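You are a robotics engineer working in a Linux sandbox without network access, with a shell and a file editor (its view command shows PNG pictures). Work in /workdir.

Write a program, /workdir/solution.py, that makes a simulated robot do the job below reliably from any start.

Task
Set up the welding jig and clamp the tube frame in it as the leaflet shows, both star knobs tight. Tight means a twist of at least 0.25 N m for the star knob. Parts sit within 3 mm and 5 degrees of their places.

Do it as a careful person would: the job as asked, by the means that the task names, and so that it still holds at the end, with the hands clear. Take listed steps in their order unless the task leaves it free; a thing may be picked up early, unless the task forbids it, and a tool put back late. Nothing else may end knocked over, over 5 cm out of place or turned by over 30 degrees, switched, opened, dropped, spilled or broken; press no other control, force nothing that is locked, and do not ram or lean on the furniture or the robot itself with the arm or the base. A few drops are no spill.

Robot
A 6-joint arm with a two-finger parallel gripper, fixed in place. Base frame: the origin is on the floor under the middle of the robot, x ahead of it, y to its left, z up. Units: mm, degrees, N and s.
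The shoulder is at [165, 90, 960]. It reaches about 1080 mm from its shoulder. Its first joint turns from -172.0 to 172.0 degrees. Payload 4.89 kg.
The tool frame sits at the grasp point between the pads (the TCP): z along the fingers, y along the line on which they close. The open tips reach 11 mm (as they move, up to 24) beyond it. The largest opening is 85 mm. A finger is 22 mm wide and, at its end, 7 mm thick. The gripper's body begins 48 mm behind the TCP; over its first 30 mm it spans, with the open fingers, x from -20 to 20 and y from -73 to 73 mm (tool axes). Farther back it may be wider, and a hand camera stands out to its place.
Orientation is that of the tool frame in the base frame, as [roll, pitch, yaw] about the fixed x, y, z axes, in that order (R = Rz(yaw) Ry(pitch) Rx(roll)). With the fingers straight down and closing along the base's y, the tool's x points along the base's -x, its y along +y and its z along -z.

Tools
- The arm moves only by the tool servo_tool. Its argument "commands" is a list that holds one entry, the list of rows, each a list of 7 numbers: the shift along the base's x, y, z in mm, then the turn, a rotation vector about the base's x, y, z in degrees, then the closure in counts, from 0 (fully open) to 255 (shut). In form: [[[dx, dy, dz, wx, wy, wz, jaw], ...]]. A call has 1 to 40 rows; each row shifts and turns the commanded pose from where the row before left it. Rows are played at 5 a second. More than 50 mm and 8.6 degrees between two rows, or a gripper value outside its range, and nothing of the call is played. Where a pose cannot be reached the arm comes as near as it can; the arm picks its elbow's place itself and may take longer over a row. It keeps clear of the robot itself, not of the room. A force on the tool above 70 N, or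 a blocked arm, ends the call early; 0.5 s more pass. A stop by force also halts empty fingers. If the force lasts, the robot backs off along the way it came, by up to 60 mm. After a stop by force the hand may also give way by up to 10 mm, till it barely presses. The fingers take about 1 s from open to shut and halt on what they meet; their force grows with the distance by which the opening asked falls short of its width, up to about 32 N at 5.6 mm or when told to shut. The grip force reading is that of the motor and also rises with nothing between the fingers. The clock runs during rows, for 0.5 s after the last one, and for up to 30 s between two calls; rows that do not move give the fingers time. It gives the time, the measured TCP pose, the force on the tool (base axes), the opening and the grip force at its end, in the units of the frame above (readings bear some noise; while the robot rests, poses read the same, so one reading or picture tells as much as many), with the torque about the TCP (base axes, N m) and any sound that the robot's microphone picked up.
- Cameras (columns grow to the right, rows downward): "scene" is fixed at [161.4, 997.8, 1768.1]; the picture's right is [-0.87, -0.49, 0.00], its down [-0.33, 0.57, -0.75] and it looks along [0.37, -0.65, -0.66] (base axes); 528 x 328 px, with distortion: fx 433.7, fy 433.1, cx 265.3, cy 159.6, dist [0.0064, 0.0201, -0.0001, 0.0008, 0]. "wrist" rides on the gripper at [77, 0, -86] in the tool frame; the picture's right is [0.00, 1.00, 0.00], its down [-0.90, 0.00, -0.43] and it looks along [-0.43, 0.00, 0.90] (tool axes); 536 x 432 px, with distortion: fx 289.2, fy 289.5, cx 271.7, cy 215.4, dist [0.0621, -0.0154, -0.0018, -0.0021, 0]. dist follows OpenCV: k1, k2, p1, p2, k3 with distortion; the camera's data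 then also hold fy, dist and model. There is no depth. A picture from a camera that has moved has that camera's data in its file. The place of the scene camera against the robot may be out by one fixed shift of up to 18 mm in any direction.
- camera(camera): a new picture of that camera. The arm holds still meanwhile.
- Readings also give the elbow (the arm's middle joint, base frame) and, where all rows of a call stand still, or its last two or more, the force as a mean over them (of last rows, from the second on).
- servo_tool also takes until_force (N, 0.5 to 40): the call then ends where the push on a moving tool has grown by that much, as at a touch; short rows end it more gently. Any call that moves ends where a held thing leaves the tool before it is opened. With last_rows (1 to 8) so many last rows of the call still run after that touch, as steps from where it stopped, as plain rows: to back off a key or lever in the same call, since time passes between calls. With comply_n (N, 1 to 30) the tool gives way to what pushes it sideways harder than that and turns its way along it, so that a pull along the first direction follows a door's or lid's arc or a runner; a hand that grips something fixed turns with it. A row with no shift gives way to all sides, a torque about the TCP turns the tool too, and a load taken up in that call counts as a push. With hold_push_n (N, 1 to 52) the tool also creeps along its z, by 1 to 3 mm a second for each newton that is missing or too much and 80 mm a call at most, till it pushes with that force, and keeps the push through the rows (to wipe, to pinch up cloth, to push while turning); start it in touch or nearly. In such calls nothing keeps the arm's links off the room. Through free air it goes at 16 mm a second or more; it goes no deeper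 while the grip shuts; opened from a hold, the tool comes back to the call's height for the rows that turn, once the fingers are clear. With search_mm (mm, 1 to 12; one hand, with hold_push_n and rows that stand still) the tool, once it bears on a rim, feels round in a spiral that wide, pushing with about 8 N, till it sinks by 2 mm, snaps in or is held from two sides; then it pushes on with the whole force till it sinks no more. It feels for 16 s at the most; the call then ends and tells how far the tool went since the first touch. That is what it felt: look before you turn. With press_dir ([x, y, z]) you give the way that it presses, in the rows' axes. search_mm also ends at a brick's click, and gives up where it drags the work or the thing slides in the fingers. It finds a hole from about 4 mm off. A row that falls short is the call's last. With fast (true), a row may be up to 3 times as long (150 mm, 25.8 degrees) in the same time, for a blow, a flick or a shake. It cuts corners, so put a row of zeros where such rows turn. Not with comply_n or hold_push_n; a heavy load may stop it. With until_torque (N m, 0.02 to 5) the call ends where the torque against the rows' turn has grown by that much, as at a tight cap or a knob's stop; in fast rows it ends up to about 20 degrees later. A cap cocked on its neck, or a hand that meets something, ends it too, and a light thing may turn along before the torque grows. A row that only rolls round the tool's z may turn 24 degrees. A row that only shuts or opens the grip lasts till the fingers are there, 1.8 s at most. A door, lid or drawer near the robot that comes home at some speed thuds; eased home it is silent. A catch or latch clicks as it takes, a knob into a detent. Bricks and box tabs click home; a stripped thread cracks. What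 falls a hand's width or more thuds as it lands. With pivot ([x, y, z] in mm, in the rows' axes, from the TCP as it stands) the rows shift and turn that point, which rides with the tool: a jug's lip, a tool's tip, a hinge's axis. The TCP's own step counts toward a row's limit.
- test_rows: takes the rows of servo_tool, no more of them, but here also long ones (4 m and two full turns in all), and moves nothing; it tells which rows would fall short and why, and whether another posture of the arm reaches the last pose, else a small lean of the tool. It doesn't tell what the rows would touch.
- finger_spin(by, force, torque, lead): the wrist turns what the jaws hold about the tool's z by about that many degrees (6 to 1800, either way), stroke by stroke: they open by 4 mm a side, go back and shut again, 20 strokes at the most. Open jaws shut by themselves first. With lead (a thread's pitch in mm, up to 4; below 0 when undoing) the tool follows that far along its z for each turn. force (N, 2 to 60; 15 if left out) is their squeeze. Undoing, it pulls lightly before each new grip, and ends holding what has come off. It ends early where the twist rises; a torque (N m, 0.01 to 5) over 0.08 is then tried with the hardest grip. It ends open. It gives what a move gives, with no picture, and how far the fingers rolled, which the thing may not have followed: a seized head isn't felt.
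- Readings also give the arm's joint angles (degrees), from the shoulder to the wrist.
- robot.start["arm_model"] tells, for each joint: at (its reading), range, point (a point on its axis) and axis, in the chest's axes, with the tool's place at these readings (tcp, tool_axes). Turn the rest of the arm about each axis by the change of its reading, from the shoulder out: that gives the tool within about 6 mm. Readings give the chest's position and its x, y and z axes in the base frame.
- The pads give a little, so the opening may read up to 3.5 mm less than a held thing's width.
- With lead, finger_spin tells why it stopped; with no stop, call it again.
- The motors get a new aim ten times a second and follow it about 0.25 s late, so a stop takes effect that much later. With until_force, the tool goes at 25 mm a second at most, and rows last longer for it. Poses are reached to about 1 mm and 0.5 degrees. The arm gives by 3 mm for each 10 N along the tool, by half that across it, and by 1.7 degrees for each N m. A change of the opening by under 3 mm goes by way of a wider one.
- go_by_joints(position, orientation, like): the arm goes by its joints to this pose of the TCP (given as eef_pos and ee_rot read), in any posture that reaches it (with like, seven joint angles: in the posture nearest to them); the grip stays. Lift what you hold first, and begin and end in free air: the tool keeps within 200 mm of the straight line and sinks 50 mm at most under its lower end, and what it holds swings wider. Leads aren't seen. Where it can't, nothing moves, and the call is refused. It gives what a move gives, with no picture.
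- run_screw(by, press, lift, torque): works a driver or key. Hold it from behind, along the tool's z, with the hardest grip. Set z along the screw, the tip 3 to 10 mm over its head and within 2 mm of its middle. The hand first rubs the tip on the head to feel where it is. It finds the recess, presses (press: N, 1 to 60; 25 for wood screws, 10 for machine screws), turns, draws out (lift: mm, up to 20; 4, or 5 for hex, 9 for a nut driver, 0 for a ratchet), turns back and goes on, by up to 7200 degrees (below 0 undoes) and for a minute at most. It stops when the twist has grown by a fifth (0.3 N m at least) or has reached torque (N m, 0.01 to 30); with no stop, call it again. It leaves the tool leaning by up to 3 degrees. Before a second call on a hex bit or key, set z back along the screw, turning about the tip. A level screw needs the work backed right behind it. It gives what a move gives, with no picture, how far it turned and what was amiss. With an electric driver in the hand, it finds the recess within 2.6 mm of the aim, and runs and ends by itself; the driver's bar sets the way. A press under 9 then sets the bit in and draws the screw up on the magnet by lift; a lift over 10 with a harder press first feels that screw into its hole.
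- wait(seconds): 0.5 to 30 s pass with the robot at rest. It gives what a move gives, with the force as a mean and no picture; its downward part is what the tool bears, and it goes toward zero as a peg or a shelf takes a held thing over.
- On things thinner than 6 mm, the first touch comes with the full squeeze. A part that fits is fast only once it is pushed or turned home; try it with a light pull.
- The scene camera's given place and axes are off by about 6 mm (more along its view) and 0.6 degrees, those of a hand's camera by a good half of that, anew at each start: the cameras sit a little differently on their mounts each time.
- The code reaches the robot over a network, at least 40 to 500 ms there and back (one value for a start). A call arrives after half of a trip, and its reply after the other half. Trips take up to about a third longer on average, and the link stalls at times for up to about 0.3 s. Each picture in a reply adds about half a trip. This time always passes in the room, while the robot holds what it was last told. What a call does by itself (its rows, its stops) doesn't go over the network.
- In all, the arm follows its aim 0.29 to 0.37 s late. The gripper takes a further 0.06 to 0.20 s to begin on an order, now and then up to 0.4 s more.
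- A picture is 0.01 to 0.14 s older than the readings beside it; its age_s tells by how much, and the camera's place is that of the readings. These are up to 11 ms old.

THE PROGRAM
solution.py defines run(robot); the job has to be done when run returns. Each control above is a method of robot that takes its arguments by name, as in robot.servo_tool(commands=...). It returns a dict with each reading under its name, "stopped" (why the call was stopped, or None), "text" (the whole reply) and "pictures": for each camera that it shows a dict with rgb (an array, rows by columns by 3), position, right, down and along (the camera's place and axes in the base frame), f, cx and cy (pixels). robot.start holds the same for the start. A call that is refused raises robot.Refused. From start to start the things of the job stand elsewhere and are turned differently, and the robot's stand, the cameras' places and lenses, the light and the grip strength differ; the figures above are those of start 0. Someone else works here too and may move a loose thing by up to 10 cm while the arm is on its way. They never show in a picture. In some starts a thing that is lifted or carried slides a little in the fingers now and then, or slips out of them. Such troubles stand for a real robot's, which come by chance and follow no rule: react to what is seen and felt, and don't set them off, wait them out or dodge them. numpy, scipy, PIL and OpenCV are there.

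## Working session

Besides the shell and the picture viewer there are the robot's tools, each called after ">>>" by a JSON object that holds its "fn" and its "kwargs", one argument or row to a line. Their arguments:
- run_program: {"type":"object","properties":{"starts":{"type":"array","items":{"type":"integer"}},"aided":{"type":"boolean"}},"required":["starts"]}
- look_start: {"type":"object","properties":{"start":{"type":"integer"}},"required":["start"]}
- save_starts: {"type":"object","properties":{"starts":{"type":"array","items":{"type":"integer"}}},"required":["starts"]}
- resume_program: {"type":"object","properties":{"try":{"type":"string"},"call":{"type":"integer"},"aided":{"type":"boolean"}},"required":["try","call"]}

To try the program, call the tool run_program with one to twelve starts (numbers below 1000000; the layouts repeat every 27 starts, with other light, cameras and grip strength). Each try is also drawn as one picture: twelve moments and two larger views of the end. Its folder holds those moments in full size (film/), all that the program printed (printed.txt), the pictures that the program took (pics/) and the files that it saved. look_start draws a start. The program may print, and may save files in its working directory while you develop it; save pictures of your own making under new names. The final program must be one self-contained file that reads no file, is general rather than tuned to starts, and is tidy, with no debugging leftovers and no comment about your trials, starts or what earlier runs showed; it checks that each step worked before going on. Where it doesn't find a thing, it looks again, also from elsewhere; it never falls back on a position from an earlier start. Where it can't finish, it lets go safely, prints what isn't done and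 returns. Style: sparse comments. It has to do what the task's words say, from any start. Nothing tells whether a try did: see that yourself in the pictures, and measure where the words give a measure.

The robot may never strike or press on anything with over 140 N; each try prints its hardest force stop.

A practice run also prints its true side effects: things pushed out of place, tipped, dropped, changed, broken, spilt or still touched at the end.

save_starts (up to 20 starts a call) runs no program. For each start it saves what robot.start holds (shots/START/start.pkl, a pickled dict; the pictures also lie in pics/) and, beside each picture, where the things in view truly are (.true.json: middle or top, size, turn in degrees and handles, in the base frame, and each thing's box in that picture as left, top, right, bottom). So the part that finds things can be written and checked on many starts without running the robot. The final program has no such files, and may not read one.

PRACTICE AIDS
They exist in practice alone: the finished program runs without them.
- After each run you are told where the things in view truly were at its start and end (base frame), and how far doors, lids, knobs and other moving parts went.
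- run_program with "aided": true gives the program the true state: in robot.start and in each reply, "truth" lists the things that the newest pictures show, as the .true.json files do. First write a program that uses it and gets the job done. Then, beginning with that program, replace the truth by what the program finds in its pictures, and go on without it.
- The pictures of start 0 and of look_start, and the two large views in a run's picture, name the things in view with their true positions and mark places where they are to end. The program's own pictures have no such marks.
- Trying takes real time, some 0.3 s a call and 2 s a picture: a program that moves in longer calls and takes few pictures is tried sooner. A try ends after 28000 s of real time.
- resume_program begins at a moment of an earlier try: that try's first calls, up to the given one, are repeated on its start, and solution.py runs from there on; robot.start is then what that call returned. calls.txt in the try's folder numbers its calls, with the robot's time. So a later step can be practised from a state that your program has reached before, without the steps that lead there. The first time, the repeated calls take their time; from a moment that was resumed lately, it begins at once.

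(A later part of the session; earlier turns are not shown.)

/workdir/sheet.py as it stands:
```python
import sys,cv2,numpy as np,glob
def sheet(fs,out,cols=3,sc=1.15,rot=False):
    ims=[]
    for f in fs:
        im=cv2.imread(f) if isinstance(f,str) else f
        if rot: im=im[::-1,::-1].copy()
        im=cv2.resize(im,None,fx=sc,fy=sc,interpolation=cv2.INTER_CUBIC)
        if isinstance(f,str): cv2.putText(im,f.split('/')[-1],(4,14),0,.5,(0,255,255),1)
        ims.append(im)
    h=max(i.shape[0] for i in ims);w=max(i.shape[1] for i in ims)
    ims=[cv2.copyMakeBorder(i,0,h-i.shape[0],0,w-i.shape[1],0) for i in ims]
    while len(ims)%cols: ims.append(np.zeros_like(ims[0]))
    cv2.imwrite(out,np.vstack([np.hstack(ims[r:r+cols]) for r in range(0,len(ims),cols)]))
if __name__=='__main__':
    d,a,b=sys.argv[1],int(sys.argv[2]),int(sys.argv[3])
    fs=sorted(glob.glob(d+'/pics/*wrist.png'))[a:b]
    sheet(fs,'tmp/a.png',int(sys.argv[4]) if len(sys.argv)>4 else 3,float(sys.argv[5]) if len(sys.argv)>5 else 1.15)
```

```bash
cd /workdir && cat src/c_kinds.py src/f_match.py src/o_survey.py
```

```text
def lathe(*profile):
    """Convex block turned from (radius, height) pairs."""
    return np.vstack([ring(radius, z) for radius, z in profile])


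def border(corners, z, spacing=3.0):
    """Points along the closed polygon with these corners."""
    corners = np.c_[corners, np.full(len(corners), z)]
    return np.vstack([np.linspace(a, b, int(np.linalg.norm(b - a) / spacing) + 2)[1:-1]
                      for a, b in zip(corners, np.roll(corners, -1, 0))])


def skin(blocks, spacing):
    """Points spread over the surface of these convex blocks."""
    points = []
    for block in blocks:
        for a, b, c in block[ConvexHull(block).simplices]:
            n = int(max(np.linalg.norm(b - a), np.linalg.norm(c - a), np.linalg.norm(c - b)) / spacing * 1.5) + 1
            i, j = np.nonzero(np.add.outer(np.arange(n + 1), np.arange(n + 1)) <= n)
            points.append(a + np.outer(i / n, b - a) + np.outer(j / n, c - a))
    points = np.vstack(points)
    return points[np.unique(np.round(points / spacing), axis=0, return_index=True)[1]]


class Kind:
    """A rigid shape made of convex blocks. Its origin is in the middle of its underside, as it is mounted."""

    def __init__(self, name, colour, blocks, period=0.0, tips=(), rims=(), spacing=3.0):
        self.name, self.colour, self.blocks = name, colour, blocks
        self.period, self.rims = period, rims
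        self.cloud = skin(blocks, spacing)
        self.corners = np.vstack(blocks)
        self.low, self.high = self.corners.min(0), self.corners.max(0)
        self.height, self.long = self.high[2], self.high[0] > 50
        self.middle, self.radius = (self.low + self.high) / 2, np.linalg.norm(self.high - self.low) / 2
        shrink = np.maximum(1 - 9 / (self.high - self.low), 0.5)
        self.core = self.middle + (np.random.default_rng(0).permutation(self.cloud)[:80] - self.middle) * shrink
        self.bounds = [block.min(0) for block in blocks], [block.max(0) for block in blocks]
        self.planes = [np.unique(ConvexHull(block).equations.round(6), axis=0) for block in blocks]
        self.rests = [np.eye(3)] + [turn(axis, degrees) for axis, degrees in tips]


def tube(name, length):
    """A mitred square tube along x, with its long face toward +y."""
    ends = [box((-half, half), (y,), (0, 25)) for half, y in ((length / 2, 12.5), (length / 2 - 25, -12.5))]
    top = border([(length / 2, 12.5), (-length / 2, 12.5), (25 - length / 2, -12.5), (length / 2 - 25, -12.5)], 25)
    return Kind(name, "steel", [np.vstack(ends)], 360.0, [(X, 90), (X, -90)], [top])


def star_blocks():
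    lobe = np.vstack([lathe((5.0, 13), (5.0, 26)) + [15, 0, 0], box((6,), (-10, 10), (13, 26))])
    return [lathe((11, 0), (11, 13)), lathe((16, 13), (16, 26))] + [lobe @ turn(UP, 60 * i).T for i in range(6)]


X, Y = np.eye(3)[:2]
SHANK = 20.0
STOP = Kind("stop pin", "brass", [lathe((6.5, 0), (7.75, 2), (7.75, 20)), lathe((12.4, 20), (12.4, 49.5), (10.2, 52))],
            tips=[(Y, 90), (Y, 180)], rims=[ring(10.2, 52, 36)])
LOCATOR = Kind("locating pin", "steel", [lathe((6.5, 0), (7.8, 2), (7.8, 20)), lathe((11, 20), (11, 24)),
                                         lathe((5.7, 24), (5.7, 64), (4.2, 66))],
               tips=[(Y, 97)], rims=[ring(4.2, 66), ring(11, 24, 36)])
BARREL = Kind("hinge barrel", "rust", [lathe((11.5, 0), (11.5, 22))], tips=[(Y, 90)],
              rims=[ring(6.25, 22, 36), ring(11.5, 22, 36)])
WASHER = Kind("washer", "steel", [lathe((12, 0), (12, 10))], tips=[(Y, 90)], rims=[ring(5.6, 10, 36), ring(12, 10, 36)])
KNOB = Kind("star knob", "knob", star_blocks(), 60.0, [(X, 90), (X, 62), (X, 180)], rims=[ring(9, 26.5, 48)])
CLAMP = Kind("bridge clamp", "red", [box((-85, 85), (-12.5, 12.5), (0, 12))], 180.0, [(X, 90)],
             [ring(5.6, 12, 48), border([(85, 12.5), (-85, 12.5), (-85, -12.5), (85, -12.5)], 12)])
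LONG_TUBE, SHORT_TUBE = tube("long tube", 274.0), tube("short tube", 174.0)
TUBES = (LONG_TUBE, SHORT_TUBE)
ONE_WAY_UP = (STOP, LOCATOR, KNOB)


def places(names, z):
    return [Pose(hole_at(name) + z * UP) for name in names]


# The leaflet's steps in their order, with each part's place in the jig's frame.
PLACES = {
    STOP: places(("E2", "E6", "D1", "B7", "A2", "A6"), -SHANK),
    LONG_TUBE: [Pose(75 * level(yaw), turn(UP, yaw - 90)) for yaw in (0, 180)],
    SHORT_TUBE: [Pose(125 * level(yaw), turn(UP, yaw - 90)) for yaw in (90, 270)],
    LOCATOR: places(("C2", "C6"), -SHANK),
    BARREL: places(("C2", "C6"), 4),
    CLAMP: places(STUDS, 25),
    WASHER: places(STUDS, 37),
    KNOB: places(STUDS, 47),
}
KINDS = tuple(PLACES)
# How far above its place each kind first meets what takes it.
ENTRY = {STOP: 20, LOCATOR: 22, BARREL: 42, CLAMP: 30, WASHER: 18, KNOB: 8, LONG_TUBE: 32, SHORT_TUBE: 32}

PLATE = Kind("plate", None, [box((-125, 125), (-175, 175), (-PLATE_HEIGHT, 0)),
                             box((-20, 20), (-200, 200), (-PLATE_HEIGHT, -PLATE_HEIGHT + 10))], spacing=5.0)
BENCH_TOP = Kind("bench top", None, [box(*WORK_AREA, (-PLATE_HEIGHT - 1, -PLATE_HEIGHT))], spacing=100.0)
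STUD = Kind("stud", None, [lathe((5, 0), (5, 55))])
RACK = Kind("rack", "blue", [box((-47, 47), (-98, 98), (0, 22))], 180.0, spacing=4.0)
SHEET = box((-3, 3), (-215, 215), (0, 305)) @ turn(Y, 31).T
LEAFLET = Kind("leaflet", None, [SHEET, box((0, 200), (-215, 215), (0, 4))], spacing=10.0)


@dataclass(eq=False)
class Thing:
    kind: Kind
    pose: Pose
    quality: float = 0.0
    askew: bool = False

    @property
    def centre(self):
        return self.pose(self.kind.middle)

    @property
    def top(self):
        return self.pose(self.kind.corners)[:, 2].max()

    @property
    def bottom(self):
        return self.pose(self.kind.corners)[:, 2].min()

    @property
    def upright(self):
        return self.pose.R[2, 2] > 0.98

    def blocks(self):
        return [self.pose(block) for block in self.kind.blocks]

    def cloud(self):
        return self.pose(self.kind.cloud)

    def covers(self, point, margin=0.0):
        """Whether the point lies over this thing's footprint."""
        local = self.pose.inverse()(point)
        return np.all((local > self.kind.low - margin)[:2] & (local < self.kind.high + margin)[:2])

    def gap(self, points, most=10.0):
        """About the least distance from these points to the thing, counted up to most."""
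        x, y, z = self.pose.R.T @ (points - self.pose.p).T
        for planes, low, high in zip(self.kind.planes, *self.kind.bounds):
            near = np.flatnonzero((z > low[2] - most) & (z < high[2] + most) & (y > low[1] - most) & (y < high[1] + most)
                                  & (x > low[0] - most) & (x < high[0] + most))
            if len(near):
                most = min(most, (planes[:, :3] @ [x[near], y[near], z[near]] + planes[:, 3:]).max(0).min())
        return most

    def hides(self, eye, points):
        """Which of the points lie behind this thing, seen from eye."""
        back = self.pose.inverse()
        eye, points = back(eye), back(points)
        hidden = np.zeros(len(points), bool)
        for planes in self.kind.planes:
            gap = planes[:, :3] @ eye + planes[:, 3] + 0.3
            rate = (points - eye) @ planes[:, :3].T
            meet = -gap / np.where(np.abs(rate) < 1e-9, 1e-9, rate)
            hidden |= np.where(rate < 0, meet, 0).max(1) < np.minimum(np.where(rate >= 0, meet, 1).min(1), 1)
        return hidden

    def rims(self, view):
        """Points on the edges of the top face, their pixels and the outward normals there."""
        points = [self.pose(rim) for rim in self.kind.rims]
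        pixels = [view.project(rim) for rim in points]
        return np.vstack(points), np.vstack(pixels), np.vstack([outward_normals(rim) for rim in pixels])

    def contours(self, view):
        """The silhouette, and the edges of the top face or of its twin underneath if that faces the camera."""
        facing = unit(view.pose.p - self.centre) @ self.pose.R[:, 2]
        if facing < -0.2 and self.kind not in ONE_WAY_UP:
            return Thing(self.kind, self.pose @ Pose(self.kind.height * UP, turn(Y, 180))).contours(view)
        if facing < 0.2 or not self.kind.rims:
            return self.outline(view)
        return tuple(np.vstack(pair) for pair in zip(self.outline(view), self.rims(view)))

    def outline(self, view, spacing=2.5):
        """Points on the thing's silhouette in this view, their pixels and the outward normals there."""
        hulls, points, normals, owner = [], [], [], []
        for block in self.blocks():
            pixels = view.project(block)
            order = cv2.convexHull(pixels.astype(np.float32), returnPoints=False)[:, 0]
            corners, flat = block[order], pixels[order]
            sides = np.roll(flat, -1, 0) - flat
            outward = unit(np.c_[sides[:, 1], -sides[:, 0]])
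            run = np.r_[0, np.cumsum(np.linalg.norm(sides, axis=1) + 1e-9)]
            at = np.linspace(0, run[-1], int(np.clip(run[-1] / spacing, 12, 160)), endpoint=False)
            side = np.searchsorted(run, at, "right") - 1
            share = (at - run[side]) / (run[side + 1] - run[side])
            points.append(corners[side] + share[:, None] * (np.roll(corners, -1, 0) - corners)[side])
            normals.append(outward[side])
            owner.append(np.full(len(at), len(hulls)))
            hulls.append((outward, np.sum(outward * flat, 1)))
        points, normals, owner = np.vstack(points), np.vstack(normals), np.concatenate(owner)
        pixels = view.project(points)
        keep = np.ones(len(points), bool)
        for i, (outward, offsets) in enumerate(hulls):
            keep &= (owner == i) | (((pixels + normals) @ outward.T - offsets).max(1) > 0)
        return points[keep], pixels[keep], normals[keep]


def match(thing, view, freedoms, ranges, contour, bonus=0.0):
    """Moves the thing to the best fit among these amounts of each freedom; returns the score of that fit.

    It stays near where it is unless another pose scores better by the bonus. A tube's top is lighter than what
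    borders it, which tells its end from its neighbour's across the mitre.
    """
    steepest = 0.0 if thing.kind in TUBES else np.inf
    amounts = np.array([np.zeros(len(ranges))] + list(itertools.product(*ranges)))
    scores = edge_scores(view, thing, amounts @ freedoms, contour, steepest)
    fits = []
    for i in np.r_[0, np.argsort(-scores)[:5]]:
        trial = Thing(thing.kind, twisted(thing.pose, thing.centre, amounts[i] @ freedoms))
        align(trial, [view], freedoms, functools.partial(sharp_edges, steepest=steepest), (2.5, 2.0), 0.5, contour)
        trial.quality = edge_scores(view, trial, np.zeros((1, 6)), contour, steepest)[0]
        fits.append((trial.quality + bonus * (i == 0), trial))
    best = max(fits, key=lambda fit: fit[0])[1]
    thing.pose, thing.quality = best.pose, best.quality
    return best.quality


def seat_in_fingers(held, view, slides):
    """The load's pose in the tool's frame, as this picture shows it. With slides, it may have moved between the pads."""
    x, y, z = view.tool.R.T
    freedoms = np.array([np.r_[x, 0, 0, 0], np.r_[z, 0, 0, 0], np.r_[0, 0, 0, y]])
    ranges = np.arange(-10, 10.1, 1.0), np.arange(-3, 20, 1.5), np.arange(-24, 25, 4.0)
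    unmoved, moved = (Thing(held.kind, view.tool @ held.pose) for _ in range(2))
    contour = Thing.rims if held.kind is KNOB else Thing.contours
    score = match(unmoved, view, freedoms[:1], [np.arange(-1.5, 1.6, 0.5)], contour)
    slid = slides and match(moved, view, freedoms, ranges, contour) > max(score + 0.07, 0.7)
    return view.tool.inverse() @ (moved if slid else unmoved).pose


def lengthwise_offset(tube, view):
    """The shift along the tube that centres it between the two spots where its plain top ends; a shut mitre is only a seam."""
    steps, ends, scales = np.arange(-12, 8, 0.25), [], []
    out, y = np.meshgrid(steps, np.arange(-7, 7.1))
    for side in (-1, 1):
        x = side * (tube.kind.high[0] - tube.kind.high[1] + y + out)
        pixels = view.project(tube.pose(np.dstack([x, y, np.full(y.shape, tube.kind.height)])))
        shade = np.log(view.sample(view.rgb, pixels).reshape(3, 5, -1, 3).mean((1, 3)) + 4)
        change = np.abs(shade[:, 8:] - shade[:, :-8]).mean(0)
        ends.append(side * steps[8 + np.argmax(change > 0.035 + 0.15 * change.max())])
        scales.append(np.linalg.norm(pixels[0, -1] - pixels[-1, 0]) * view.sees(pixels).all())
    return np.average(ends, weights=scales) if all(scales) and -5 < ends[1] - ends[0] < 0 else 0.0


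def seat_on_jig(thing, view):
    """Fits a mounted part in the ways in which it can be off its place; returns the score of that fit."""
    along, across, rise, swing = np.r_[thing.pose.R[:, 0], 0, 0, 0], np.r_[thing.pose.R[:, 1], 0, 0, 0], *np.eye(6)[[2, 5]]
    if thing.kind in TUBES:
        freedoms, ranges = [along, across, swing], [np.arange(-20, 21, 2.0), np.arange(-5, 5.1, 1.0), np.arange(-4, 4.1, 1.0)]
    elif thing.kind is CLAMP:
        freedoms, ranges = [rise, swing], [np.arange(-2, 20, 1.0), np.arange(-30, 30.1, 1.0)]
    else:
        freedoms, ranges = [rise], [np.arange(-2, ENTRY[thing.kind], 0.7)]
    score = match(thing, view, np.array(freedoms), ranges, Thing.rims, 0.03)
    if thing.kind in TUBES:
        thing.pose = thing.pose @ Pose(lengthwise_offset(thing, view) * X)
    return score


PLATE_LEVEL = 772.0
# Spots on the plate, with the camera's turn, pitch and distance, from which the plate and the camera are measured.
MEASURING_VIEWS = ((60, -110, -150, 10, 220), (0, -110, -80, 45, 235), (-70, 0, -10, 5, 200), (0, 110, 60, 45, 235),
                   (60, 110, 130, 10, 220), (60, 0, -10, 50, 380))
SURVEY_SPOTS = ((150, 0), (130, 260), (130, 500), (-90, 480), (-90, 240), (-130, 0), (-100, -240), (-100, -480),
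                (130, -500), (130, -260))


def sight_plate(arm):
    """The plate's rough pose, and a picture that shows all of it."""
    for azimuth in (0, 40, -40, 20, -20, 60, -60):
        view = arm.look_from(Pose(arm.base * [1, 1, 0] + 600 * level(azimuth) + (PLATE_LEVEL + 380) * UP, tool_axes(azimuth)))
        found = find_plate(view, PLATE_LEVEL)
        for _ in range(3):
            pose = found and camera_pose(found[0].p, 370, heading(found[0].R[:, 0]), 8)
            if not pose or not arm.reaches(pose):
                break
            view = arm.look_from(pose)
            found = find_plate(view, found[0].p[2])
            if found and found[2]:
                return found[0], view
    raise Trouble("the jig's plate is nowhere to be seen")


def measure_jig(arm):
    """The plate's exact pose. The same pictures tell how the camera sits on the hand."""
    for _ in range(2):
        jig, view = sight_plate(arm)
        views = [view] + [arm.look_from(camera_pose(jig([x, y, 0]), distance, arm.facing(jig.p) + yaw, pitch))
                          for x, y, yaw, pitch, distance in MEASURING_VIEWS]
        jig, mount, counts, misfit = calibrate(views, jig, arm.mount)
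        if sorted(counts)[1] >= 6 and misfit < 0.5:
            arm.mount = mount
            arm.rebase(views[-1].tool.p - arm.pose.p)
            return jig
    raise Trouble("the plate's holes could not be measured")


def survey_pose(arm, jig, roomy, target, distance, swing, steepest):
    """A pose, well short of the leaflet or else roomy, from which the camera sees this spot of the bench."""
    yaw = heading(jig.R[:, 0])
    yaw += wrap(arm.facing(target) - yaw) / 2
    for share, pitch in itertools.product((1, 0.5), range(steepest, 57, 6)):
        pose = camera_pose(target, distance, yaw + share * swing, pitch)
        if arm.reaches(pose) and (jig.inverse()(pose.p)[0] < 150 or roomy(pose)):
            return pose
    return None


def survey(arm, jig, go, roomy, spots, distance, swing=0.0, steepest=8):
    """Pictures of these spots of the bench top, which are given in the jig's frame."""
    poses = [survey_pose(arm, jig, roomy, jig([x, y, -PLATE_HEIGHT]), distance, swing, steepest) for x, y in spots]
    return [arm.look_from(pose, go) for pose in poses if pose]


def explore(arm):
    """Measures the jig and maps what stands and lies round it."""
    jig = measure_jig(arm)
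    ahead = arm.look_from(Pose(jig([50, 0, 270]), tool_axes(heading(jig.R[:, 0]), 30)))
    views = survey(arm, jig, arm.go, lambda pose: False, SURVEY_SPOTS, 390)
    bench = Bench(jig, np.median([wood_tone(view) for view in views], 0))
    bench.leaflet = bench.find_leaflet(ahead)
    for rack in Finder(bench, views).find([RACK])[:1]:
        bench.rack = rack
        bench.solids.append(rack)
    bench.observe(views, thorough=False)
    if any(map(bench.lacks, KINDS)):
        bench.observe(views)
    return bench
```

```bash
cd /workdir && cat src/n_plan.py; cat devtail.py; cat summ.py; cat t64.py
```

```text
# For each kind: the width between the pads, the height of the gripped spot, and how far the tips pass that spot.
HOLDS = {STOP: (24.8, 38, 12), LOCATOR: (11.4, 56.5, 9.5), BARREL: (23, 15, 7), WASHER: (24, 6, 4.5), KNOB: (37, 20, 9),
         CLAMP: (25, 7, 5.5), LONG_TUBE: (25, 14, 10), SHORT_TUBE: (25, 14, 10)}
HAND_BACK = [box((20, 105), (-30, 30), (-140, -68)), lathe((46, -78), (46, -190)), lathe((75, -190), (75, -310))]
WRIST_ROOM = (90, 65)


@dataclass
class Grip:
    """A way to hold a part: the tool's pose in the part's frame, the part's axis that is pinched, and a cost."""
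    tool: Pose
    across: np.ndarray
    width: float
    cost: float


def side_grips(kind, rough, shift, flip):
    """Grips on the part's sides, as it is mounted."""
    width, height, depth = HOLDS[kind]
    height, tip = 44 if kind is LOCATOR and rough else height, tip_reach(width)
    tips = box((-11, 11), (-width / 2 - 7, width / 2 + 7), (tip,))
    contact = box(shift + np.arange(-10, 11, 4) if kind.long else (0,), (0,), np.arange(kind.height, 2 * height - kind.height, -0.5))
    widest = (60 if kind.long else 180) if rough else 0 if kind is KNOB else 30
    for lean, side in itertools.product(np.arange(-widest, widest + 1, 7.5), (0, -8, 8, -16, 16) if kind.long and rough else (0,)):
        axes = tool_axes(flip, lean) @ turn(X, side)
        deepest = Pose(np.array([shift, 0, height]) - axes[:, 2] * (tip - depth), axes)
        least = max(deepest(tips)[:, 2].min() - 0.9, -9) / axes[2, 2] if abs(lean) < 63 else 0
        for less in max(least, 0) + np.arange(0, depth + 3 * (abs(lean) > 117), 2.5):
            tool = deepest.moved(-less * axes[:, 2])
            x, _, z = tool.inverse()(contact).T
            overlap = np.sum((np.abs(x) < 9.5) & (z < tip - 2)) / 2
            if overlap >= 3.5:
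                yield Grip(tool, Y, width, abs(shift) / (12 if kind.long else 8) + less / 3 + abs(side) / 2 + 3 / overlap)


def end_grips(kind, shift, flip):
    """Grips on the top and the underside of a part that lies on its side."""
    for lean, past, roll in itertools.product(np.arange(-45, 46, 15) if kind.long else (0,),
                                              (7, 3, -1, -4) if kind.height < 30 else (7, 3), (90, -90)):
        axes = turn(X, roll) @ tool_axes(flip, lean)
        tool = Pose(kind.middle + shift * X - axes[:, 2] * (tip_reach(kind.height) - past), axes)
        yield Grip(tool, UP, kind.height, 3 + kind.height / 15 + abs(shift) / 12 - past / 5)


def hub_grip():
    """A grip on the hub of a knob that lies upside down."""
    axes = tool_axes(0, 180)
    return Grip(Pose((10 - tip_reach(22)) * UP, axes), Y, 22, 4.0)


@functools.cache
def grips(kind, rough):
    """Ways to hold this kind. Rough ones only serve to bring it nearer or to stand it up."""
    shifts = np.arange(-1, 1.1, 1 / 3) * kind.high[0] * (0.7 if rough else 0.2) if kind.long else (0, -4, 4, -7, 7)
    ways = [hub_grip()] if rough and kind is KNOB else []
    for shift, flip in itertools.product(shifts, (0, 180) if kind.period == 360 else (0,)):
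        ways += itertools.chain(side_grips(kind, rough, shift, flip), end_grips(kind, shift, flip) if rough else ())
    return ways


def tilts(ways, poses):
    """For each grip and each pose of the part, the fingers' angle from straight down; 180 where a pad would be under it."""
    ups = np.array([pose.R[2] for pose in poses]).T
    slant = np.abs([grip.across for grip in ways] @ ups)
    angles = np.degrees(np.arccos(np.clip([-grip.tool.R[:, 2] for grip in ways] @ ups, -1, 1)))
    return np.where(slant < slant.min(1, keepdims=True) + 0.1, angles, 180.0)


@functools.cache
def symmetries(kind, step=15):
    """Motions of the part that leave its shape in place."""
    spins = [turn(UP, yaw) for yaw in np.arange(0, 360, kind.period or step)]
    flips = [np.eye(3)] if kind in ONE_WAY_UP else [np.eye(3), turn(Y, 180)]
    return [Pose(kind.middle - flip @ spin @ kind.middle, flip @ spin) for flip in flips for spin in spins]


@functools.cache
def hand(opening):
    return Kind("hand", None, hand_blocks(opening) + HAND_BACK, spacing=100.0)


@dataclass
class Plan:
    """Where the tool takes a part and where it leaves it."""
    grip: Grip
    pick: Pose
    put: Pose
    open_to_pick: float
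    open_to_leave: float
    cost: float


class Planner:
    """Chooses grips and ways that keep the hand clear of everything else."""

    def __init__(self, arm, bench):
        self.arm, self.bench = arm, bench
        self.failed = []
        side = [box(np.arange(-300, 561, 30), (y,), np.arange(0, 300, 30)) for y in (-730, 730)]
        self.walls = bench.jig(np.vstack(side + [box((560,), np.arange(-720, 721, 30), np.arange(0, 500, 30))]))
        self.tall = np.vstack([bench.leaflet.cloud(), self.walls])

    def obstacles(self, near, without=None):
        points = np.vstack([thing.cloud() for thing in self.bench.things() if thing is not without] + [self.walls])
        offset = points - near
        reach = np.where(offset[:, 2] < -40, 0, 150 + 1.5 * np.maximum(offset[:, 2], 0))
        return points[np.hypot(offset[:, 0], offset[:, 1]) < reach]

    def standoff(self, tool, back=75.0):
        """The pose from which the tool comes in along its fingers."""
        return tool.moved(-back * tool.R[:, 2])

    def wrist_clear(self, tool):
        """Whether the forearm's end and the wrist keep off the bench and all that is on it."""
        bench, joints = self.bench, self.arm.joints(tool)
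        things = bench.things() + [bench.top] if joints[0, 2] < bench.table + 200 else [bench.leaflet]
        return all(thing.gap(joint[None], room) >= room for joint, room in zip(joints, WRIST_ROOM) for thing in things)

    def clearance(self, tool, held, most):
        """How far hand and load keep from the leaflet and the walls, counted up to most."""
        load = [Thing(held.kind, tool @ held.pose)] if held else []
        return min(thing.gap(self.tall, most) for thing in [Thing(hand(85), tool)] + load)

    def roomy(self, tool):
        return self.clearance(tool, None, 40) >= 40 and self.wrist_clear(tool)

    def covered(self, thing):
        """Whether a tube or a clamp keeps this thing from being lifted."""
        return any(Thing(thing.kind, thing.pose.moved(rise * UP)).gap(other.cloud()) < -3
                   for other in self.bench.mounted + self.bench.loose if other.kind.long and other is not thing
                   for rise in (10, 20, 30))

    def stance(self, tool, width, points, play):
        """(cost, opening) of the hand at this pose, or None. play lists how much wider the fingers may open."""
        shut = Thing(hand(width), tool)
        if shut.bottom < self.bench.table + 0.6 or not self.arm.reaches(tool) or not self.arm.reaches(self.standoff(tool)):
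            return None
        tight = shut.gap(points)
        if tight < 0.8 or any(np.linalg.norm(tool.p - bad.p) < 3 and np.abs(tool.R - bad.R).max() < 0.2 for bad in self.failed):
            return None
        if not self.wrist_clear(tool) or not self.wrist_clear(self.standoff(tool)):
            return None
        options = []
        for i, wider in enumerate(play):
            opened = Thing(hand(width + wider), tool)
            room = min(tight, opened.gap(points))
            if room > 0.8 and opened.bottom > self.bench.table + 0.3:
                options.append((i + max(5 - room, 0) ** 2 / 3 + max(10 - room, 0) / 10, width + wider))
            if options and room > tight - 1:
                break
        if not options:
            return None
        cost, opening = min(options)
        return cost + max(self.arm.stretch(tool) - 0.96, 0) * 70, opening

    def best_stance(self, grip, poses, angles, points, play):
        """(cost, opening, tool pose) of the best way to have this grip on the part in one of these poses, or None."""
        tools = [(pose @ grip.tool, angle) for pose, angle in zip(poses, angles) if angle < 63]
        options = [(angle / 15 + (self.arm.roll(tool) / 130) ** 2, tool) for tool, angle in tools]
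        best = None
        for cost, tool in sorted(options, key=lambda option: option[0]):
            if best and best[0] < cost + 0.3:
                break
            stance = self.stance(tool, grip.width, points, play)
            if stance and (best is None or cost + stance[0] < best[0]):
                best = cost + stance[0], stance[1], tool
        return best

    def plan(self, thing, goal, rough=False, limit=np.inf, ignore=None, picks=None):
        """The best way to bring this thing to the goal pose in one grip, or None. picks keeps the stances tried on it."""
        kind, ways, picks = thing.kind, grips(thing.kind, rough), {} if picks is None else picks
        spins = symmetries(STOP if kind is KNOB else kind)
        starts = [thing.pose @ s for s in (spins if rough else symmetries(kind))]
        ends = [goal @ s for s in spins]
        here, there = self.obstacles(thing.centre, ignore or thing), self.obstacles(goal.p, ignore or thing)
        first, last = tilts(ways, starts), tilts(ways, ends)
        least = [grip.cost for grip in ways] + (first.min(1) + last.min(1)) / 15
        least[np.maximum(first.min(1), last.min(1)) > 63] = np.inf
        best = None
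        for i in np.argsort(least, kind="stable"):
            if least[i] >= (best.cost - 1.0 if best else limit):
                break
            if i not in picks:
                picks[i] = self.best_stance(ways[i], starts, first[i], here, (14, 10, 7))
            pick = picks[i]
            put = pick and self.best_stance(ways[i], ends, last[i], there, (8, 5))
            if put and (best is None or ways[i].cost + pick[0] + put[0] < best.cost):
                best = Plan(ways[i], pick[2], put[2], pick[1], put[1], ways[i].cost + pick[0] + put[0])
        return best

    def correction(self, thing, goal):
        """A plan for the small move from where the thing is to this pose, or None."""
        plan = self.plan(thing, thing.pose)
        if plan:
            plan.put = goal @ thing.pose.inverse() @ plan.pick
        return plan

    def free_places(self, thing, rest, count):
        """Poses of the thing on the bench top in this rest, within easy reach and away from all else."""
        bench, kind = self.bench, thing.kind
        others = cKDTree(np.vstack([other.cloud()[:, :2] for other in bench.things() if other is not thing]))
        spots = bench.jig(box(np.arange(-130, 151, 20), np.arange(-560, 561, 20), (-PLATE_HEIGHT,)))
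        spots = spots[[not any(solid.covers(spot) for solid in bench.solids) for spot in spots]]
        away = np.linalg.norm((spots - self.arm.base)[:, :2], axis=1)
        detour = np.linalg.norm(spots - thing.centre, axis=1)
        options = []
        for yaw in np.arange(0, 360, 30) if kind.long or abs(rest[2, 2]) < 0.9 else (0,):
            axes = turn(UP, yaw) @ rest
            points = spots[:, None] + (kind.core[:30] - kind.middle) @ axes.T
            on_bench = bench.jig.inverse()(points)[..., :2]
            to_edge = np.minimum(on_bench - BENCH_TOP.low[:2], BENCH_TOP.high[:2] - on_bench).min((1, 2))
            room = np.minimum(others.query(points[..., :2], distance_upper_bound=200)[0].min(1), to_edge / 2)
            score = np.where(room > 25, np.minimum(room, 70) - np.abs(away - 630) / 6 - detour / 40, -np.inf)
            for _ in range(count):
                i = np.argmax(score)
                origin = spots[i] - axes @ kind.middle * [1, 1, 0] - UP * (kind.corners @ axes[2]).min()
                options += [(score[i], Pose(origin, axes))] * int(score[i] > -np.inf)
                score[np.linalg.norm(spots - spots[i], axis=1) < 90] = -np.inf
        return [pose for _, pose in sorted(options, key=lambda option: -option[0])]

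    def cheapest(self, thing, places, picks, usable=None):
        """Which of these places, if usable, the thing is most easily brought to; or None."""
        best, limit = None, 16
        for place in places:
            plan = self.plan(thing, place, True, limit - 1, picks=picks)
            if plan and (best is None or plan.cost < limit) and (usable is None or usable(Thing(thing.kind, place))):
                best, limit = place, min(plan.cost, limit)
        return best

    def stopover(self, thing, goal=None):
        """Where to put a thing so that it gets a step nearer to standing upright within reach of the goal, or None."""
        kind, picks = thing.kind, {}
        if self.covered(thing) or not self.plan(thing, thing.pose, True, 15, picks=picks):
            return None
        to_goal = lambda moved: not (goal and thing.upright) or self.plan(moved, goal, False, 6, thing)
        to_stand = lambda moved: self.plan(moved, Pose(np.r_[moved.centre[:2], self.bench.table]), True, 14, thing)
        best = self.cheapest(thing, self.free_places(thing, kind.rests[0], 4)[:12], picks, to_goal)
        if not best and not thing.upright and kind.height < 26:
            best = self.cheapest(thing, [place for angle in (32, -32) for place in self.free_places(thing, turn(X, angle), 1)], picks)
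        if not best and not thing.upright and not kind.long:
            best = self.cheapest(thing, self.free_places(thing, kind.rests[1], 2), picks, to_stand)
        if not best and self.bench.on_jig(thing):
            best = self.cheapest(thing, self.free_places(thing, thing.pose.R, 1)[::3], picks)
        return best

    def dragging(self, thing):
        """(tool pose, shift) with which the finger tips draw the thing to where it has the most room, or None."""
        around = self.obstacles(thing.centre, thing)
        points, facing = around[around[:, 2] > thing.bottom + 3], self.arm.facing(thing.centre)
        room = lambda shift: Thing(thing.kind, thing.pose.moved(shift)).gap(points, 25)
        least, shares = min(room(np.zeros(3)), 0) - 0.5, (0.2, 0.4, 0.7, 1)
        shifts = [far * level(yaw) for yaw in range(0, 360, 15) for far in (12, 22, 35)]
        shifts = [shift for shift in shifts
                  if self.bench.top.covers(thing.centre + shift, -15) and all(room(share * shift) > least for share in shares)]
        axes = [tool_axes(facing + swing, lean) for lean in (0, 15, 30) for swing in (0, 90, -90, 45, -45)]
        tools = [Pose(np.r_[thing.centre[:2], thing.top] - tip_reach(0) * R[:, 2], R) for R in axes]
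        tools = [tool for tool in tools if self.stance(tool, 0, around, (0,))]
        for shift in sorted(shifts, key=lambda shift: shift @ level(facing) / 35 - room(shift)):
            for tool in tools:
                if all(Thing(hand(0), tool.moved(share * shift - 2 * UP)).gap(around) > 1 for share in shares):
                    return tool, shift
        return None

    def parking(self, held, width):
        """A plan that leaves the load, as it is held now, on a free part of the bench top; or None."""
        grip = Grip(held.pose.inverse(), held.pose.R[1], width, 0.0)
        thing = Thing(held.kind, self.arm.pose @ held.pose)
        for rest in held.kind.rests:
            for place in self.free_places(thing, rest, 3):
                ends = [place.moved(3 * UP) @ s for s in symmetries(held.kind)]
                put = self.best_stance(grip, ends, tilts([grip], ends)[0], self.obstacles(place.p), (8, 5))
                if put:
                    return Plan(grip, self.arm.pose, put[2], width, put[1], put[0])
        return None

    def raised(self, tool, held):
        """This pose lifted till hand and load pass over the parts."""
        points = np.vstack([hand(30).corners] + (held.blocks() if held else []))
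        tallest = max(thing.top for thing in self.bench.things() if thing is not self.bench.leaflet)
        lowest = min(tool(points)[:, 2].min(), self.arm.joints(tool)[0, 2] + 10 - WRIST_ROOM[0])
        return self.arm.within_reach(tool.moved(UP * max(tallest + 18 - lowest, 0)))

    def way(self, goal, held=None):
        """Poses that lead to goal over the parts and past the leaflet.

        held is the load in the tool's frame; it is not carried along the bench's front edge.
        """
        start, end = self.raised(self.arm.aim, held), self.raised(goal, held)
        inward = self.bench.jig.R[:, 0]
        too_near = (self.bench.jig.p - start.p) @ inward - 40
        detours = [[start.moved(too_near * inward)], []] if held and 20 < too_near < np.linalg.norm(end.p - start.p) else [[]]
        for pull in (60, 130, 200):
            first, last = start.moved(-pull * inward), end.moved(-pull * inward)
            detours += [[first], [last], [first, last]]

        def room(goals):
            poses = self.arm.route(goals)
            if not all(self.arm.reaches(pose, 0.998) for pose in poses):
                return -1.0
            return min(self.clearance(pose, held, 25) for pose in poses)

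        options = [[start] + detour + [end, goal] for detour in detours]
        enough = min(room([start]), 25.0) - 1
        return next((goals for goals in options if room(goals) > enough), None) or max(options, key=room)


import pickle as _pk, time as _time, traceback as _tb, base64 as _b64
class Recorder:
    def __init__(s, robot, n0=0):
        s.r, s.start, s.Refused, s.n, s.calls, s.n0 = robot, robot.start, robot.Refused, n0, [], n0
        s.f = open('log.txt', 'w', buffering=1); s.states = {}; s.notes = []
    def __getattr__(s, name):
        def call(**k):
            r = getattr(s.r, name)(**k); s.n += 1
            s.calls.append((name, k, {a: b for a, b in r.items() if a != 'pictures'}))
            if name == 'camera': s.say('cam')
            else:
                rows = np.array(k['commands'][0]) if 'commands' in k else np.zeros((0, 7))
                o = ' '.join(f'{a}={b}' for a, b in k.items() if a != 'commands')
                s.say(f"{name[:5]} n{len(rows)} d{rows[:, :3].sum(0).round(1).tolist()} j{rows[-1, 6] if len(rows) else 0:.0f} {o} -> t{r['time']:.0f} {r['eef_pos']} {r['ee_rot']} F{r['force']} M{r['moment']} o{r['opening']} {r['stopped'] or ''}"
                      + (' ' + repr(r['text'][:700]) if name == 'finger_spin' or 'search_mm' in k or 'sound' in r['text'] else ''))
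            return r
        return call
    def say(s, *a): print(s.n, *a, file=s.f)
def _pack(t): return t and (t.kind.name, t.pose.p, t.pose.R, t.askew)
def _state(job):
    a, b = job.arm, job.bench
    return dict(mount=a.mount, bias=a.bias, jaw=a.jaw, aim=(a.aim.p, a.aim.R), pose=(a.pose.p, a.pose.R), opening=a.opening, jig=(b.jig.p, b.jig.R), wood=b.wood, rack=_pack(b.rack), leaflet=_pack(b.leaflet),
                loose=[_pack(t) for t in b.loose], mounted=[_pack(t) for t in b.mounted], held=_pack(job.held), width=job.width,
                last_seen={k.name: v for k, v in job.last_seen.items()}, unchecked=[b.mounted.index(t) for t in job.unchecked], unknown=[_pack(t) for t in b.unknown])
def _unpack(t): return t and Thing({k.name: k for k in KINDS + (RACK, LEAFLET)}[t[0]], Pose(np.array(t[1]), np.array(t[2])), askew=len(t) > 3 and t[3])
def _bench(st):
    b = Bench(Pose(*map(np.array, st['jig'])), np.array(st['wood'])); b.rack, b.leaflet = _unpack(st['rack']), _unpack(st['leaflet'])
    if b.rack: b.solids.append(b.rack)
    b.loose, b.mounted = [_unpack(t) for t in st['loose']], [_unpack(t) for t in st['mounted']]
    return b
def _show(x):
    if isinstance(x, Thing): return f'{x.kind.name}@{x.centre.round(1).tolist()}' + ('' if x.upright else f'ax{x.pose.R[:, 2].round(2).tolist()}') + '~' * x.askew + (f'q{x.quality:.2f}' if x.quality else '')
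    if isinstance(x, Pose): return str(x.p.round(1).tolist())
    if isinstance(x, Kind): return x.name
    if isinstance(x, Plan): return f'plan(c{x.cost:.1f} t{np.degrees(np.arccos(min(-x.pick.R[2, 2], 1))):.0f},{np.degrees(np.arccos(min(-x.put.R[2, 2], 1))):.0f} w{x.grip.width:.0f}{"X" * int(x.grip.across[2] > .9)} o{x.open_to_pick:.0f},{x.open_to_leave:.0f})'
    if isinstance(x, View): return 'view'
    if isinstance(x, np.ndarray): return str(x.round(2).tolist())
    if isinstance(x, float): return f'{x:.2f}'
    if isinstance(x, (list, tuple)): return '[' + ', '.join(map(_show, x)) + ']'
    return str(x)[:60]
_REC = None; _JOB = None
def _trace(owner, name):
    f = getattr(owner, name) if owner else globals()[name]
    def g(*a, **k):
        global _JOB
        if owner in (Job, Handler): _JOB = a[0]
        if name in ('advance', 'recover', 'stand_clear'):
            _REC.states.setdefault(_REC.n, _state(a[0]))
            if name != 'advance' or not a[0].unchecked: _dump()
        if name == 'stand_clear': _REC.say('END', [round(float(max(a[0].errors(t))), 1) for t in a[0].bench.mounted if t.kind.long])
        if name == 'look' and _JOB: _REC.notes.append((_REC.n + 1, _state(_JOB), [x.name for x in _tb.extract_stack() if x.name != 'g'][-4:]))
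        if owner in (Job, Handler): _REC.say('>', name, *map(_show, a[1:]))
        try: r = f(*a, **k)
        except Trouble as e: _REC.say('!', name, e); raise
        if r is not None and name != 'look': _REC.say('<', name, _show(r))
        return r
    setattr(owner, name, g) if owner else globals().__setitem__(name, g)
for _c in (Job, Handler):
    for _n in list(vars(_c)):
        if callable(getattr(_c, _n)) and _n not in ('__init__', 'travel', 'overview', 'put', 'holding', 'check_hold', 'over', 'open_places', 'misfits', 'pictures', 'withdraw'): _trace(_c, _n)
_trace(None, 'seat_on_jig')
_INJECT = {}
_travel = Handler.travel
def _drop_travel(self, goal):
    if self.held and self.holding() and _tb.extract_stack()[-3].name == 'g' and _tb.extract_stack()[-2].name == 'insert':
        key = int(abs(sum(_REC.start.get('scene_at') or _REC.r.start['pictures']['scene']['position'])) * 10 + .5)
        rng = _REC.__dict__.setdefault('rng', np.random.default_rng(key + _INJECT.get('seed', 0)))
        todo = _INJECT.get(key, {}).get(self.held.kind.name, [])
        far = todo.pop(0) if todo else 0
        if far == 'in': _REC.drop_in = True
        elif isinstance(far, tuple):
            shift = (self.bench.jig([far[0], far[1], 0]) - goal(self.held.centre)) * [1, 1, 0]
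            pose = self.planner.raised(goal.moved(shift), self.held)
            if len(far) > 2: pose = Pose(pose.p, turn(UP, far[2]) @ pose.R)
            _travel(self, pose); _REC.say('INJECT', self.held.kind.name, far); self.arm.fingers(self.width + 14); self.arm.fingers(0)
            raise Trouble('injected drop')
        elif far:
            way = self.planner.way(goal, self.held); poses = self.arm.route(way[:-1], 20); k = len(self.arm.route(way[:1], 20))
            n = int(np.clip(k + rng.random() * far / 20 if far > 0 else len(poses) + (.25 + .75 * rng.random()) * far / 20, min(k, len(poses) - 1), len(poses) - 1))
            _REC.say('INJECT', self.held.kind.name)
            if n > 30: self.arm.play(poses[:n - 10]); poses, n = poses[n - 10:], 10
            rows = [np.r_[b.p - a.p, turn_between(a.R, b.R), 255 if i < n - 1 else np.clip((85.2 - self.width - 12) / .337, 0, 255)].tolist() for i, (a, b) in enumerate(zip([self.arm.aim] + poses, poses[:n + 2]))]
            self.arm.note(_REC.servo_tool(commands=[rows[:40]])); self.arm.aim = self.arm.pose; self.arm.fingers(self.width + 12); self.arm.fingers(0)
            raise Trouble('injected drop')
    _travel(self, goal)
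Handler.travel = _drop_travel
_lower = Handler.lower
def _drop_lower(self, tool, above, beyond):
    if _REC.__dict__.pop('drop_in', 0):
        self.arm.go(tool.moved((above + 3) * UP), step=10); _REC.say('INJECT', self.held.kind.name, 'in'); self.arm.fingers(self.width + 12); self.arm.go(self.arm.aim.moved(45 * UP)); self.arm.fingers(0)
        raise Trouble('injected drop')
    return _lower(self, tool, above, beyond)
Handler.lower = _drop_lower
_trace(Arm, 'look'); _trace(Bench, 'observe'); _trace(None, 'jig_offset'); _trace(None, 'seat_in_fingers')
def _dump(): _pk.dump(dict(calls=_REC.calls, states=_REC.states, notes=_REC.notes, n0=_REC.n0, start={a: b for a, b in _REC.start.items() if a != 'pictures'}), open('rec.pkl', 'wb'))
_RESUMES = []
_run = run
def run(robot):
    global _REC, explore
    _RESUME = min(_RESUMES, key=lambda r: abs(r['key'] - robot.start['time'])) if _RESUMES and robot.start['time'] > 1 else None
    if _RESUME: print('resume', _RESUME['src'], _RESUME['key'], robot.start['time'])
    _REC = Recorder(robot, _RESUME['n'] if _RESUME else 0)
    if _RESUME:
        _REC.start = dict(_RESUME['start'])
        def explore(arm):
            st = _RESUME['state']
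            arm.mount, arm.bias, arm.jaw, arm.opening = np.array(st['mount']), np.array(st['bias']), st['jaw'], st['opening']
            arm.aim, arm.pose = Pose(*map(np.array, st['aim'])), Pose(*map(np.array, st['pose']))
            return _bench(st)
        init = Job.__init__
        def init2(self, arm, bench):
            init(self, arm, bench); self.held = _unpack(_RESUME['state']['held']); self.width = _RESUME['state'].get('width', 20)
            self.last_seen = {k: np.array(v) for k in KINDS for n, v in _RESUME['state'].get('last_seen', {}).items() if n == k.name}
            self.unchecked = {bench.mounted[i]: 1.5 for i in _RESUME['state'].get('unchecked', [])}
            for t in bench.mounted: self.goals[t] = min(PLACES[t.kind], key=lambda p: np.linalg.norm(bench.jig(p.p) - t.pose.p))
        Job.__init__ = init2
        do = Job.do
        def do2(self):
            try: exec(_RESUME.get('pre', ''), globals(), dict(self=self)); self.recover()
            except Trouble: 
                try: self.recover()
                except Trouble: pass
            return do(self)
        Job.do = do2
    try: _run(_REC)
    except Exception: print(_tb.format_exc()[-300:]); _REC.say(_tb.format_exc())
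    finally: _dump(); print('calls', _REC.n, 'cpu', round(_time.process_time()))
import sys,glob,re
for d in sorted(glob.glob(f'runs/{sys.argv[1]}_start*'),key=lambda s:int(s.split('start')[1])):
    if len(sys.argv)>2 and d.split('start')[1] not in sys.argv[2:]: continue
    out=[];last='';kind='';ins=False
    for l in open(d+'/log.txt'):
        n,_,r=l.strip().partition(' ')
        sh=lambda s:re.sub(r'(\d)\.\d(?=[],])',r'\1',s).replace(', ',',')
        if r.startswith('> mount'): kind=r[8:].split(' [')[0]
        if r.startswith('> insert'): ins=True
        if r.startswith('> set_down'): ins=False
        if r.startswith('! '):
            m=r.split(' ',2)[2][:60].replace('the ','').replace('arm stopped on its way: stopped in ','')
            if (n,m)!=last: out.append(f'{n}!{m}'); last=(n,m)
        elif r.startswith('< observe') and r!='< observe []': out.append(f'{n}+'+sh(r[11:-1])[:110]) if int(n)>60 or r.count('@')<15 else out.append(f'found {r.count("@")}')
        elif r.startswith(('> shift','> drag','> take_off','> recount','> reclaim','> forget','> make_room')): out.append(f'{n}'+r[2:].split('@')[0])
        elif r.startswith('> nudge') and 'tube' not in r: out.append(f'{n}'+r[2:].split('@')[0])
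        elif r.startswith('> nudge'): out.append('n')
        elif r.startswith(('INJECT','SETUP')): out.append(n+r)
        elif r.startswith('< feel_in'): out[-1]+=f'>{float(r[10:]):.0f}'
        elif r.startswith('< lower') and abs(float(r[8:])-(7.6 if kind=='star knob' and ins else 0))>2.0: out.append(f'{n}{kind[:3] if ins else "low"}{float(r[8:]):.0f}')
        elif r.startswith('END'): out.append(r)
        elif 'Error' in r: out.append(l.strip()[:100])
    print(d.split('/')[1],' '.join(out[:70]),'\n')
from dev import *
import sys
rng=np.random.default_rng(len(sys.argv))
for d in sys.argv[1:]:
    fs=wr(d)[1:]
    st=rec(d)['states']; n=17 if not st else sum(c[0]=='camera' for c in rec(d)['calls'][:min(st)])
    i=1 if not st else n-18
    V=[vload(x) for x in fs[i:i+7]]
    t=time.time(); f=find_plate(V[0],772.); jig,mount,counts,mis=calibrate(V,f[0],np.zeros(6)); t=time.time()-t
    out=[]
    for k in range(3):
        m=mount+np.r_[rng.choice([-9,9],2),rng.choice([-18,18]),rng.choice([-.8,.8],3)]
        for v in V: v.remount(m)
        f=find_plate(V[0],772.); j2,m2,c2,mi2=calibrate(V,f[0],m)
        out.append((round(float(np.linalg.norm(j2.p-jig.p)),1),sorted(c2)[1]))
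    print(d,i,jig.p.round(1).tolist(),mount.round(1)[:3],counts,round(mis,3),f'{t:.1f}s',out,flush=True)
```

```bash
cd /workdir && cat dev.py | head -80; ls runs | tail -40; grep -c "" runs/023_start145/log.txt
```

```text
import glob,pickle,json,cv2,numpy as np,time
for _f in sorted(glob.glob('/workdir/src/[a-y]_*.py')): exec(compile(open(_f).read(),_f,'exec'))
from sheet import sheet
import os
RD=lambda d: f'data/{d}' if os.path.exists(f'data/{d}') else f'runs/{d}'
def tool_of(r): return Pose(np.array(r['eef_pos'],float),Rotation.from_euler('xyz',r['ee_rot'],degrees=True).as_matrix())
def pload(f):
    c=json.load(open(f.replace('.png','.json'))); c['rgb']=cv2.imread(f)[:,:,::-1].copy(); return c
def vload(f,mount=np.zeros(6),opening=85): return View(pload(f),mount,opening)
def wr(d): return sorted(glob.glob(f'{RD(d)}/pics/*wrist.png'),key=lambda f:int(f.split('/')[-1].split('_')[0]))
def bgr(v): return np.ascontiguousarray(v.rgb[:,:,::-1].astype(np.uint8))
def cont(im,m,c=(0,255,0)): cv2.drawContours(im,cv2.findContours(m.astype(np.uint8),cv2.RETR_LIST,cv2.CHAIN_APPROX_NONE)[0],-1,c,1); return im
def load_survey(d):
    L=pickle.load(open(f'{RD(d)}/log.pkl','rb'))
    return Pose(L['jig'][0],turn(UP,L['jig'][1])),[vload(f,L['mount']) for f in wr(d)[-18:]],L
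SURV=[d.split('/')[-1] for d in sorted(glob.glob('data/010_*'))]
TN={'stop pin':'stop pin','long tube':'long frame tube','short tube':'short frame tube','locating pin':'locating pin','hinge barrel':'hinge barrel','bridge clamp':'bridge clamp','washer':'thick washer','star knob':'star knob'}
def overlay(v,things,c=(0,255,0)):
    im=cv2.resize(bgr(v),None,fx=2,fy=2,interpolation=cv2.INTER_CUBIC)
    for t in things:
        if v.frames(t.cloud()).any():
            for p in t.outline(v,3)[1]:
                q=(p*2+.5).round().astype(int)
                if 0<=q[0]<im.shape[1]-1 and 0<=q[1]<im.shape[0]-1: im[q[1]:q[1]+2,q[0]:q[0]+2]=c
    return im
_t=open('/workdir/devtail.py').read()
exec(_t[_t.index('def _unpack'):_t.index('_REC = None')])
def rec(d): return pickle.load(open(f'{RD(d)}/rec.pkl','rb'))
def looks(d,tag=None):
    """(call, view, bench, held, state, stack) of each look after the survey"""
    R=rec(d)
    cams=[R['n0']+i+1 for i,c in enumerate(R['calls']) if c[0]=='camera']; files=wr(d)[1:] if not R['n0'] else wr(d)[-len(cams):]
    for n,st,stack in R['notes']:
        if tag and not any(t in stack for t in tag.split('|')): continue
        f=files[cams.index(n)] if n in cams[:len(files)] else ''
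        if os.path.exists(f): yield n,vload(f,np.array(st['mount']),st['opening']),_bench(st),_unpack(st['held']),st,stack
def crop(im,c,w,h):
    x,y=int(np.clip(c[0]-w//2,0,im.shape[1]-w)),int(np.clip(c[1]-h//2,0,im.shape[0]-h)); return im[y:y+h,x:x+w].copy()
def label(im,s): cv2.putText(im,s,(4,16),0,.55,(0,255,255),1,cv2.LINE_AA); return im
def at(d,n):
    for x in looks(d):
        if x[0]==n: return x
def evid(B,v,c):
    m=B.evidence(v)[c]; return cv2.cvtColor(((m+1)*127).astype(np.uint8),cv2.COLOR_GRAY2BGR)
def half(im): return cv2.resize(im,None,fx=.5,fy=.5,interpolation=cv2.INTER_AREA)
def truth(d):
    k=int(d.split('start')[1])%27; T={}
    for f in glob.glob(f'shots/{k}/pics/*.true.json')+glob.glob(f'shots/{k+27}/pics/*.true.json'):
        for t in json.load(open(f))['things']: T[(t['name'],round(t['centre'][0]/8),round(t['centre'][1]/8))]=t
    return list(T.values())
def terr(t,T):
    c=[np.linalg.norm((t.centre-x['centre'])[:2]) for x in T if x['name']==TN[t.kind.name]]
    return min(c) if c else -1
def survey_views(d):
    R=rec(d); st=R['states'][min(R['states'])]; n=min(R['states'])
    k=sum(c[0]=='camera' for c in R['calls'][:n]); return [vload(f,np.array(st['mount'])) for f in wr(d)[1:k+1]],_bench(st)

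import re
def events(d):
    """each observe call of a run: dict(n, what, views (lazy), bench (lazy), target, result)"""
    R=rec(d); cams=[R['n0']+i+1 for i,c in enumerate(R['calls']) if c[0]=='camera']; files=dict(zip(cams,wr(d)[1:]))
    notes={n:(st,stack) for n,st,stack in R['notes']}
    out=[];pend=[];ctx=None
    for l in open(RD(d)+'/log.txt'):
        n,_,r=l.strip().partition(' ')
        if not n.isdigit(): continue
        n=int(n)
        if r.startswith(('> study','> inspect','> search')): ctx=r[2:]; pend=[]
        elif r=='cam': pend.append(n)
        elif r.startswith('< observe') and pend and pend[-1] in notes:
            what=ctx.split()[0]; m=re.match(r'\w+ ([a-z ]+)@\[([^\]]*)\]',ctx)
            out.append(dict(d=d,n=n,what=what,cams=[(k,files[k],notes[k][0]) for k in pend if k in notes],target=m and (m[1],np.array(eval(m[2]))),result=r[10:]))
            pend=[]
            if what=='study': ctx='search'
    return out
def setup(e):
    V=[vload(f,np.array(st['mount']),st['opening']) for _,f,st in e['cams']]; B=_bench(e['cams'][-1][2]); focus=None
    if e['target']:
        c=[t for t in B.loose if t.kind.name==e['target'][0] and np.linalg.norm(t.centre-e['target'][1])<1]
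        if c: focus=c[0]
019_start110
019_start111
020_start103
020_start107
021_start112
021_start113
021_start114
021_start115
021_start116
021_start117
021_start118
021_start119
021_start120
021_start121
021_start122
021_start123
022_start124
022_start125
022_start126
022_start127
022_start128
022_start129
022_start130
022_start131
022_start132
022_start133
022_start134
022_start135
023_start136
023_start137
023_start138
023_start139
023_start140
023_start141
023_start142
023_start143
023_start144
023_start145
023_start146
023_start147
2769
```

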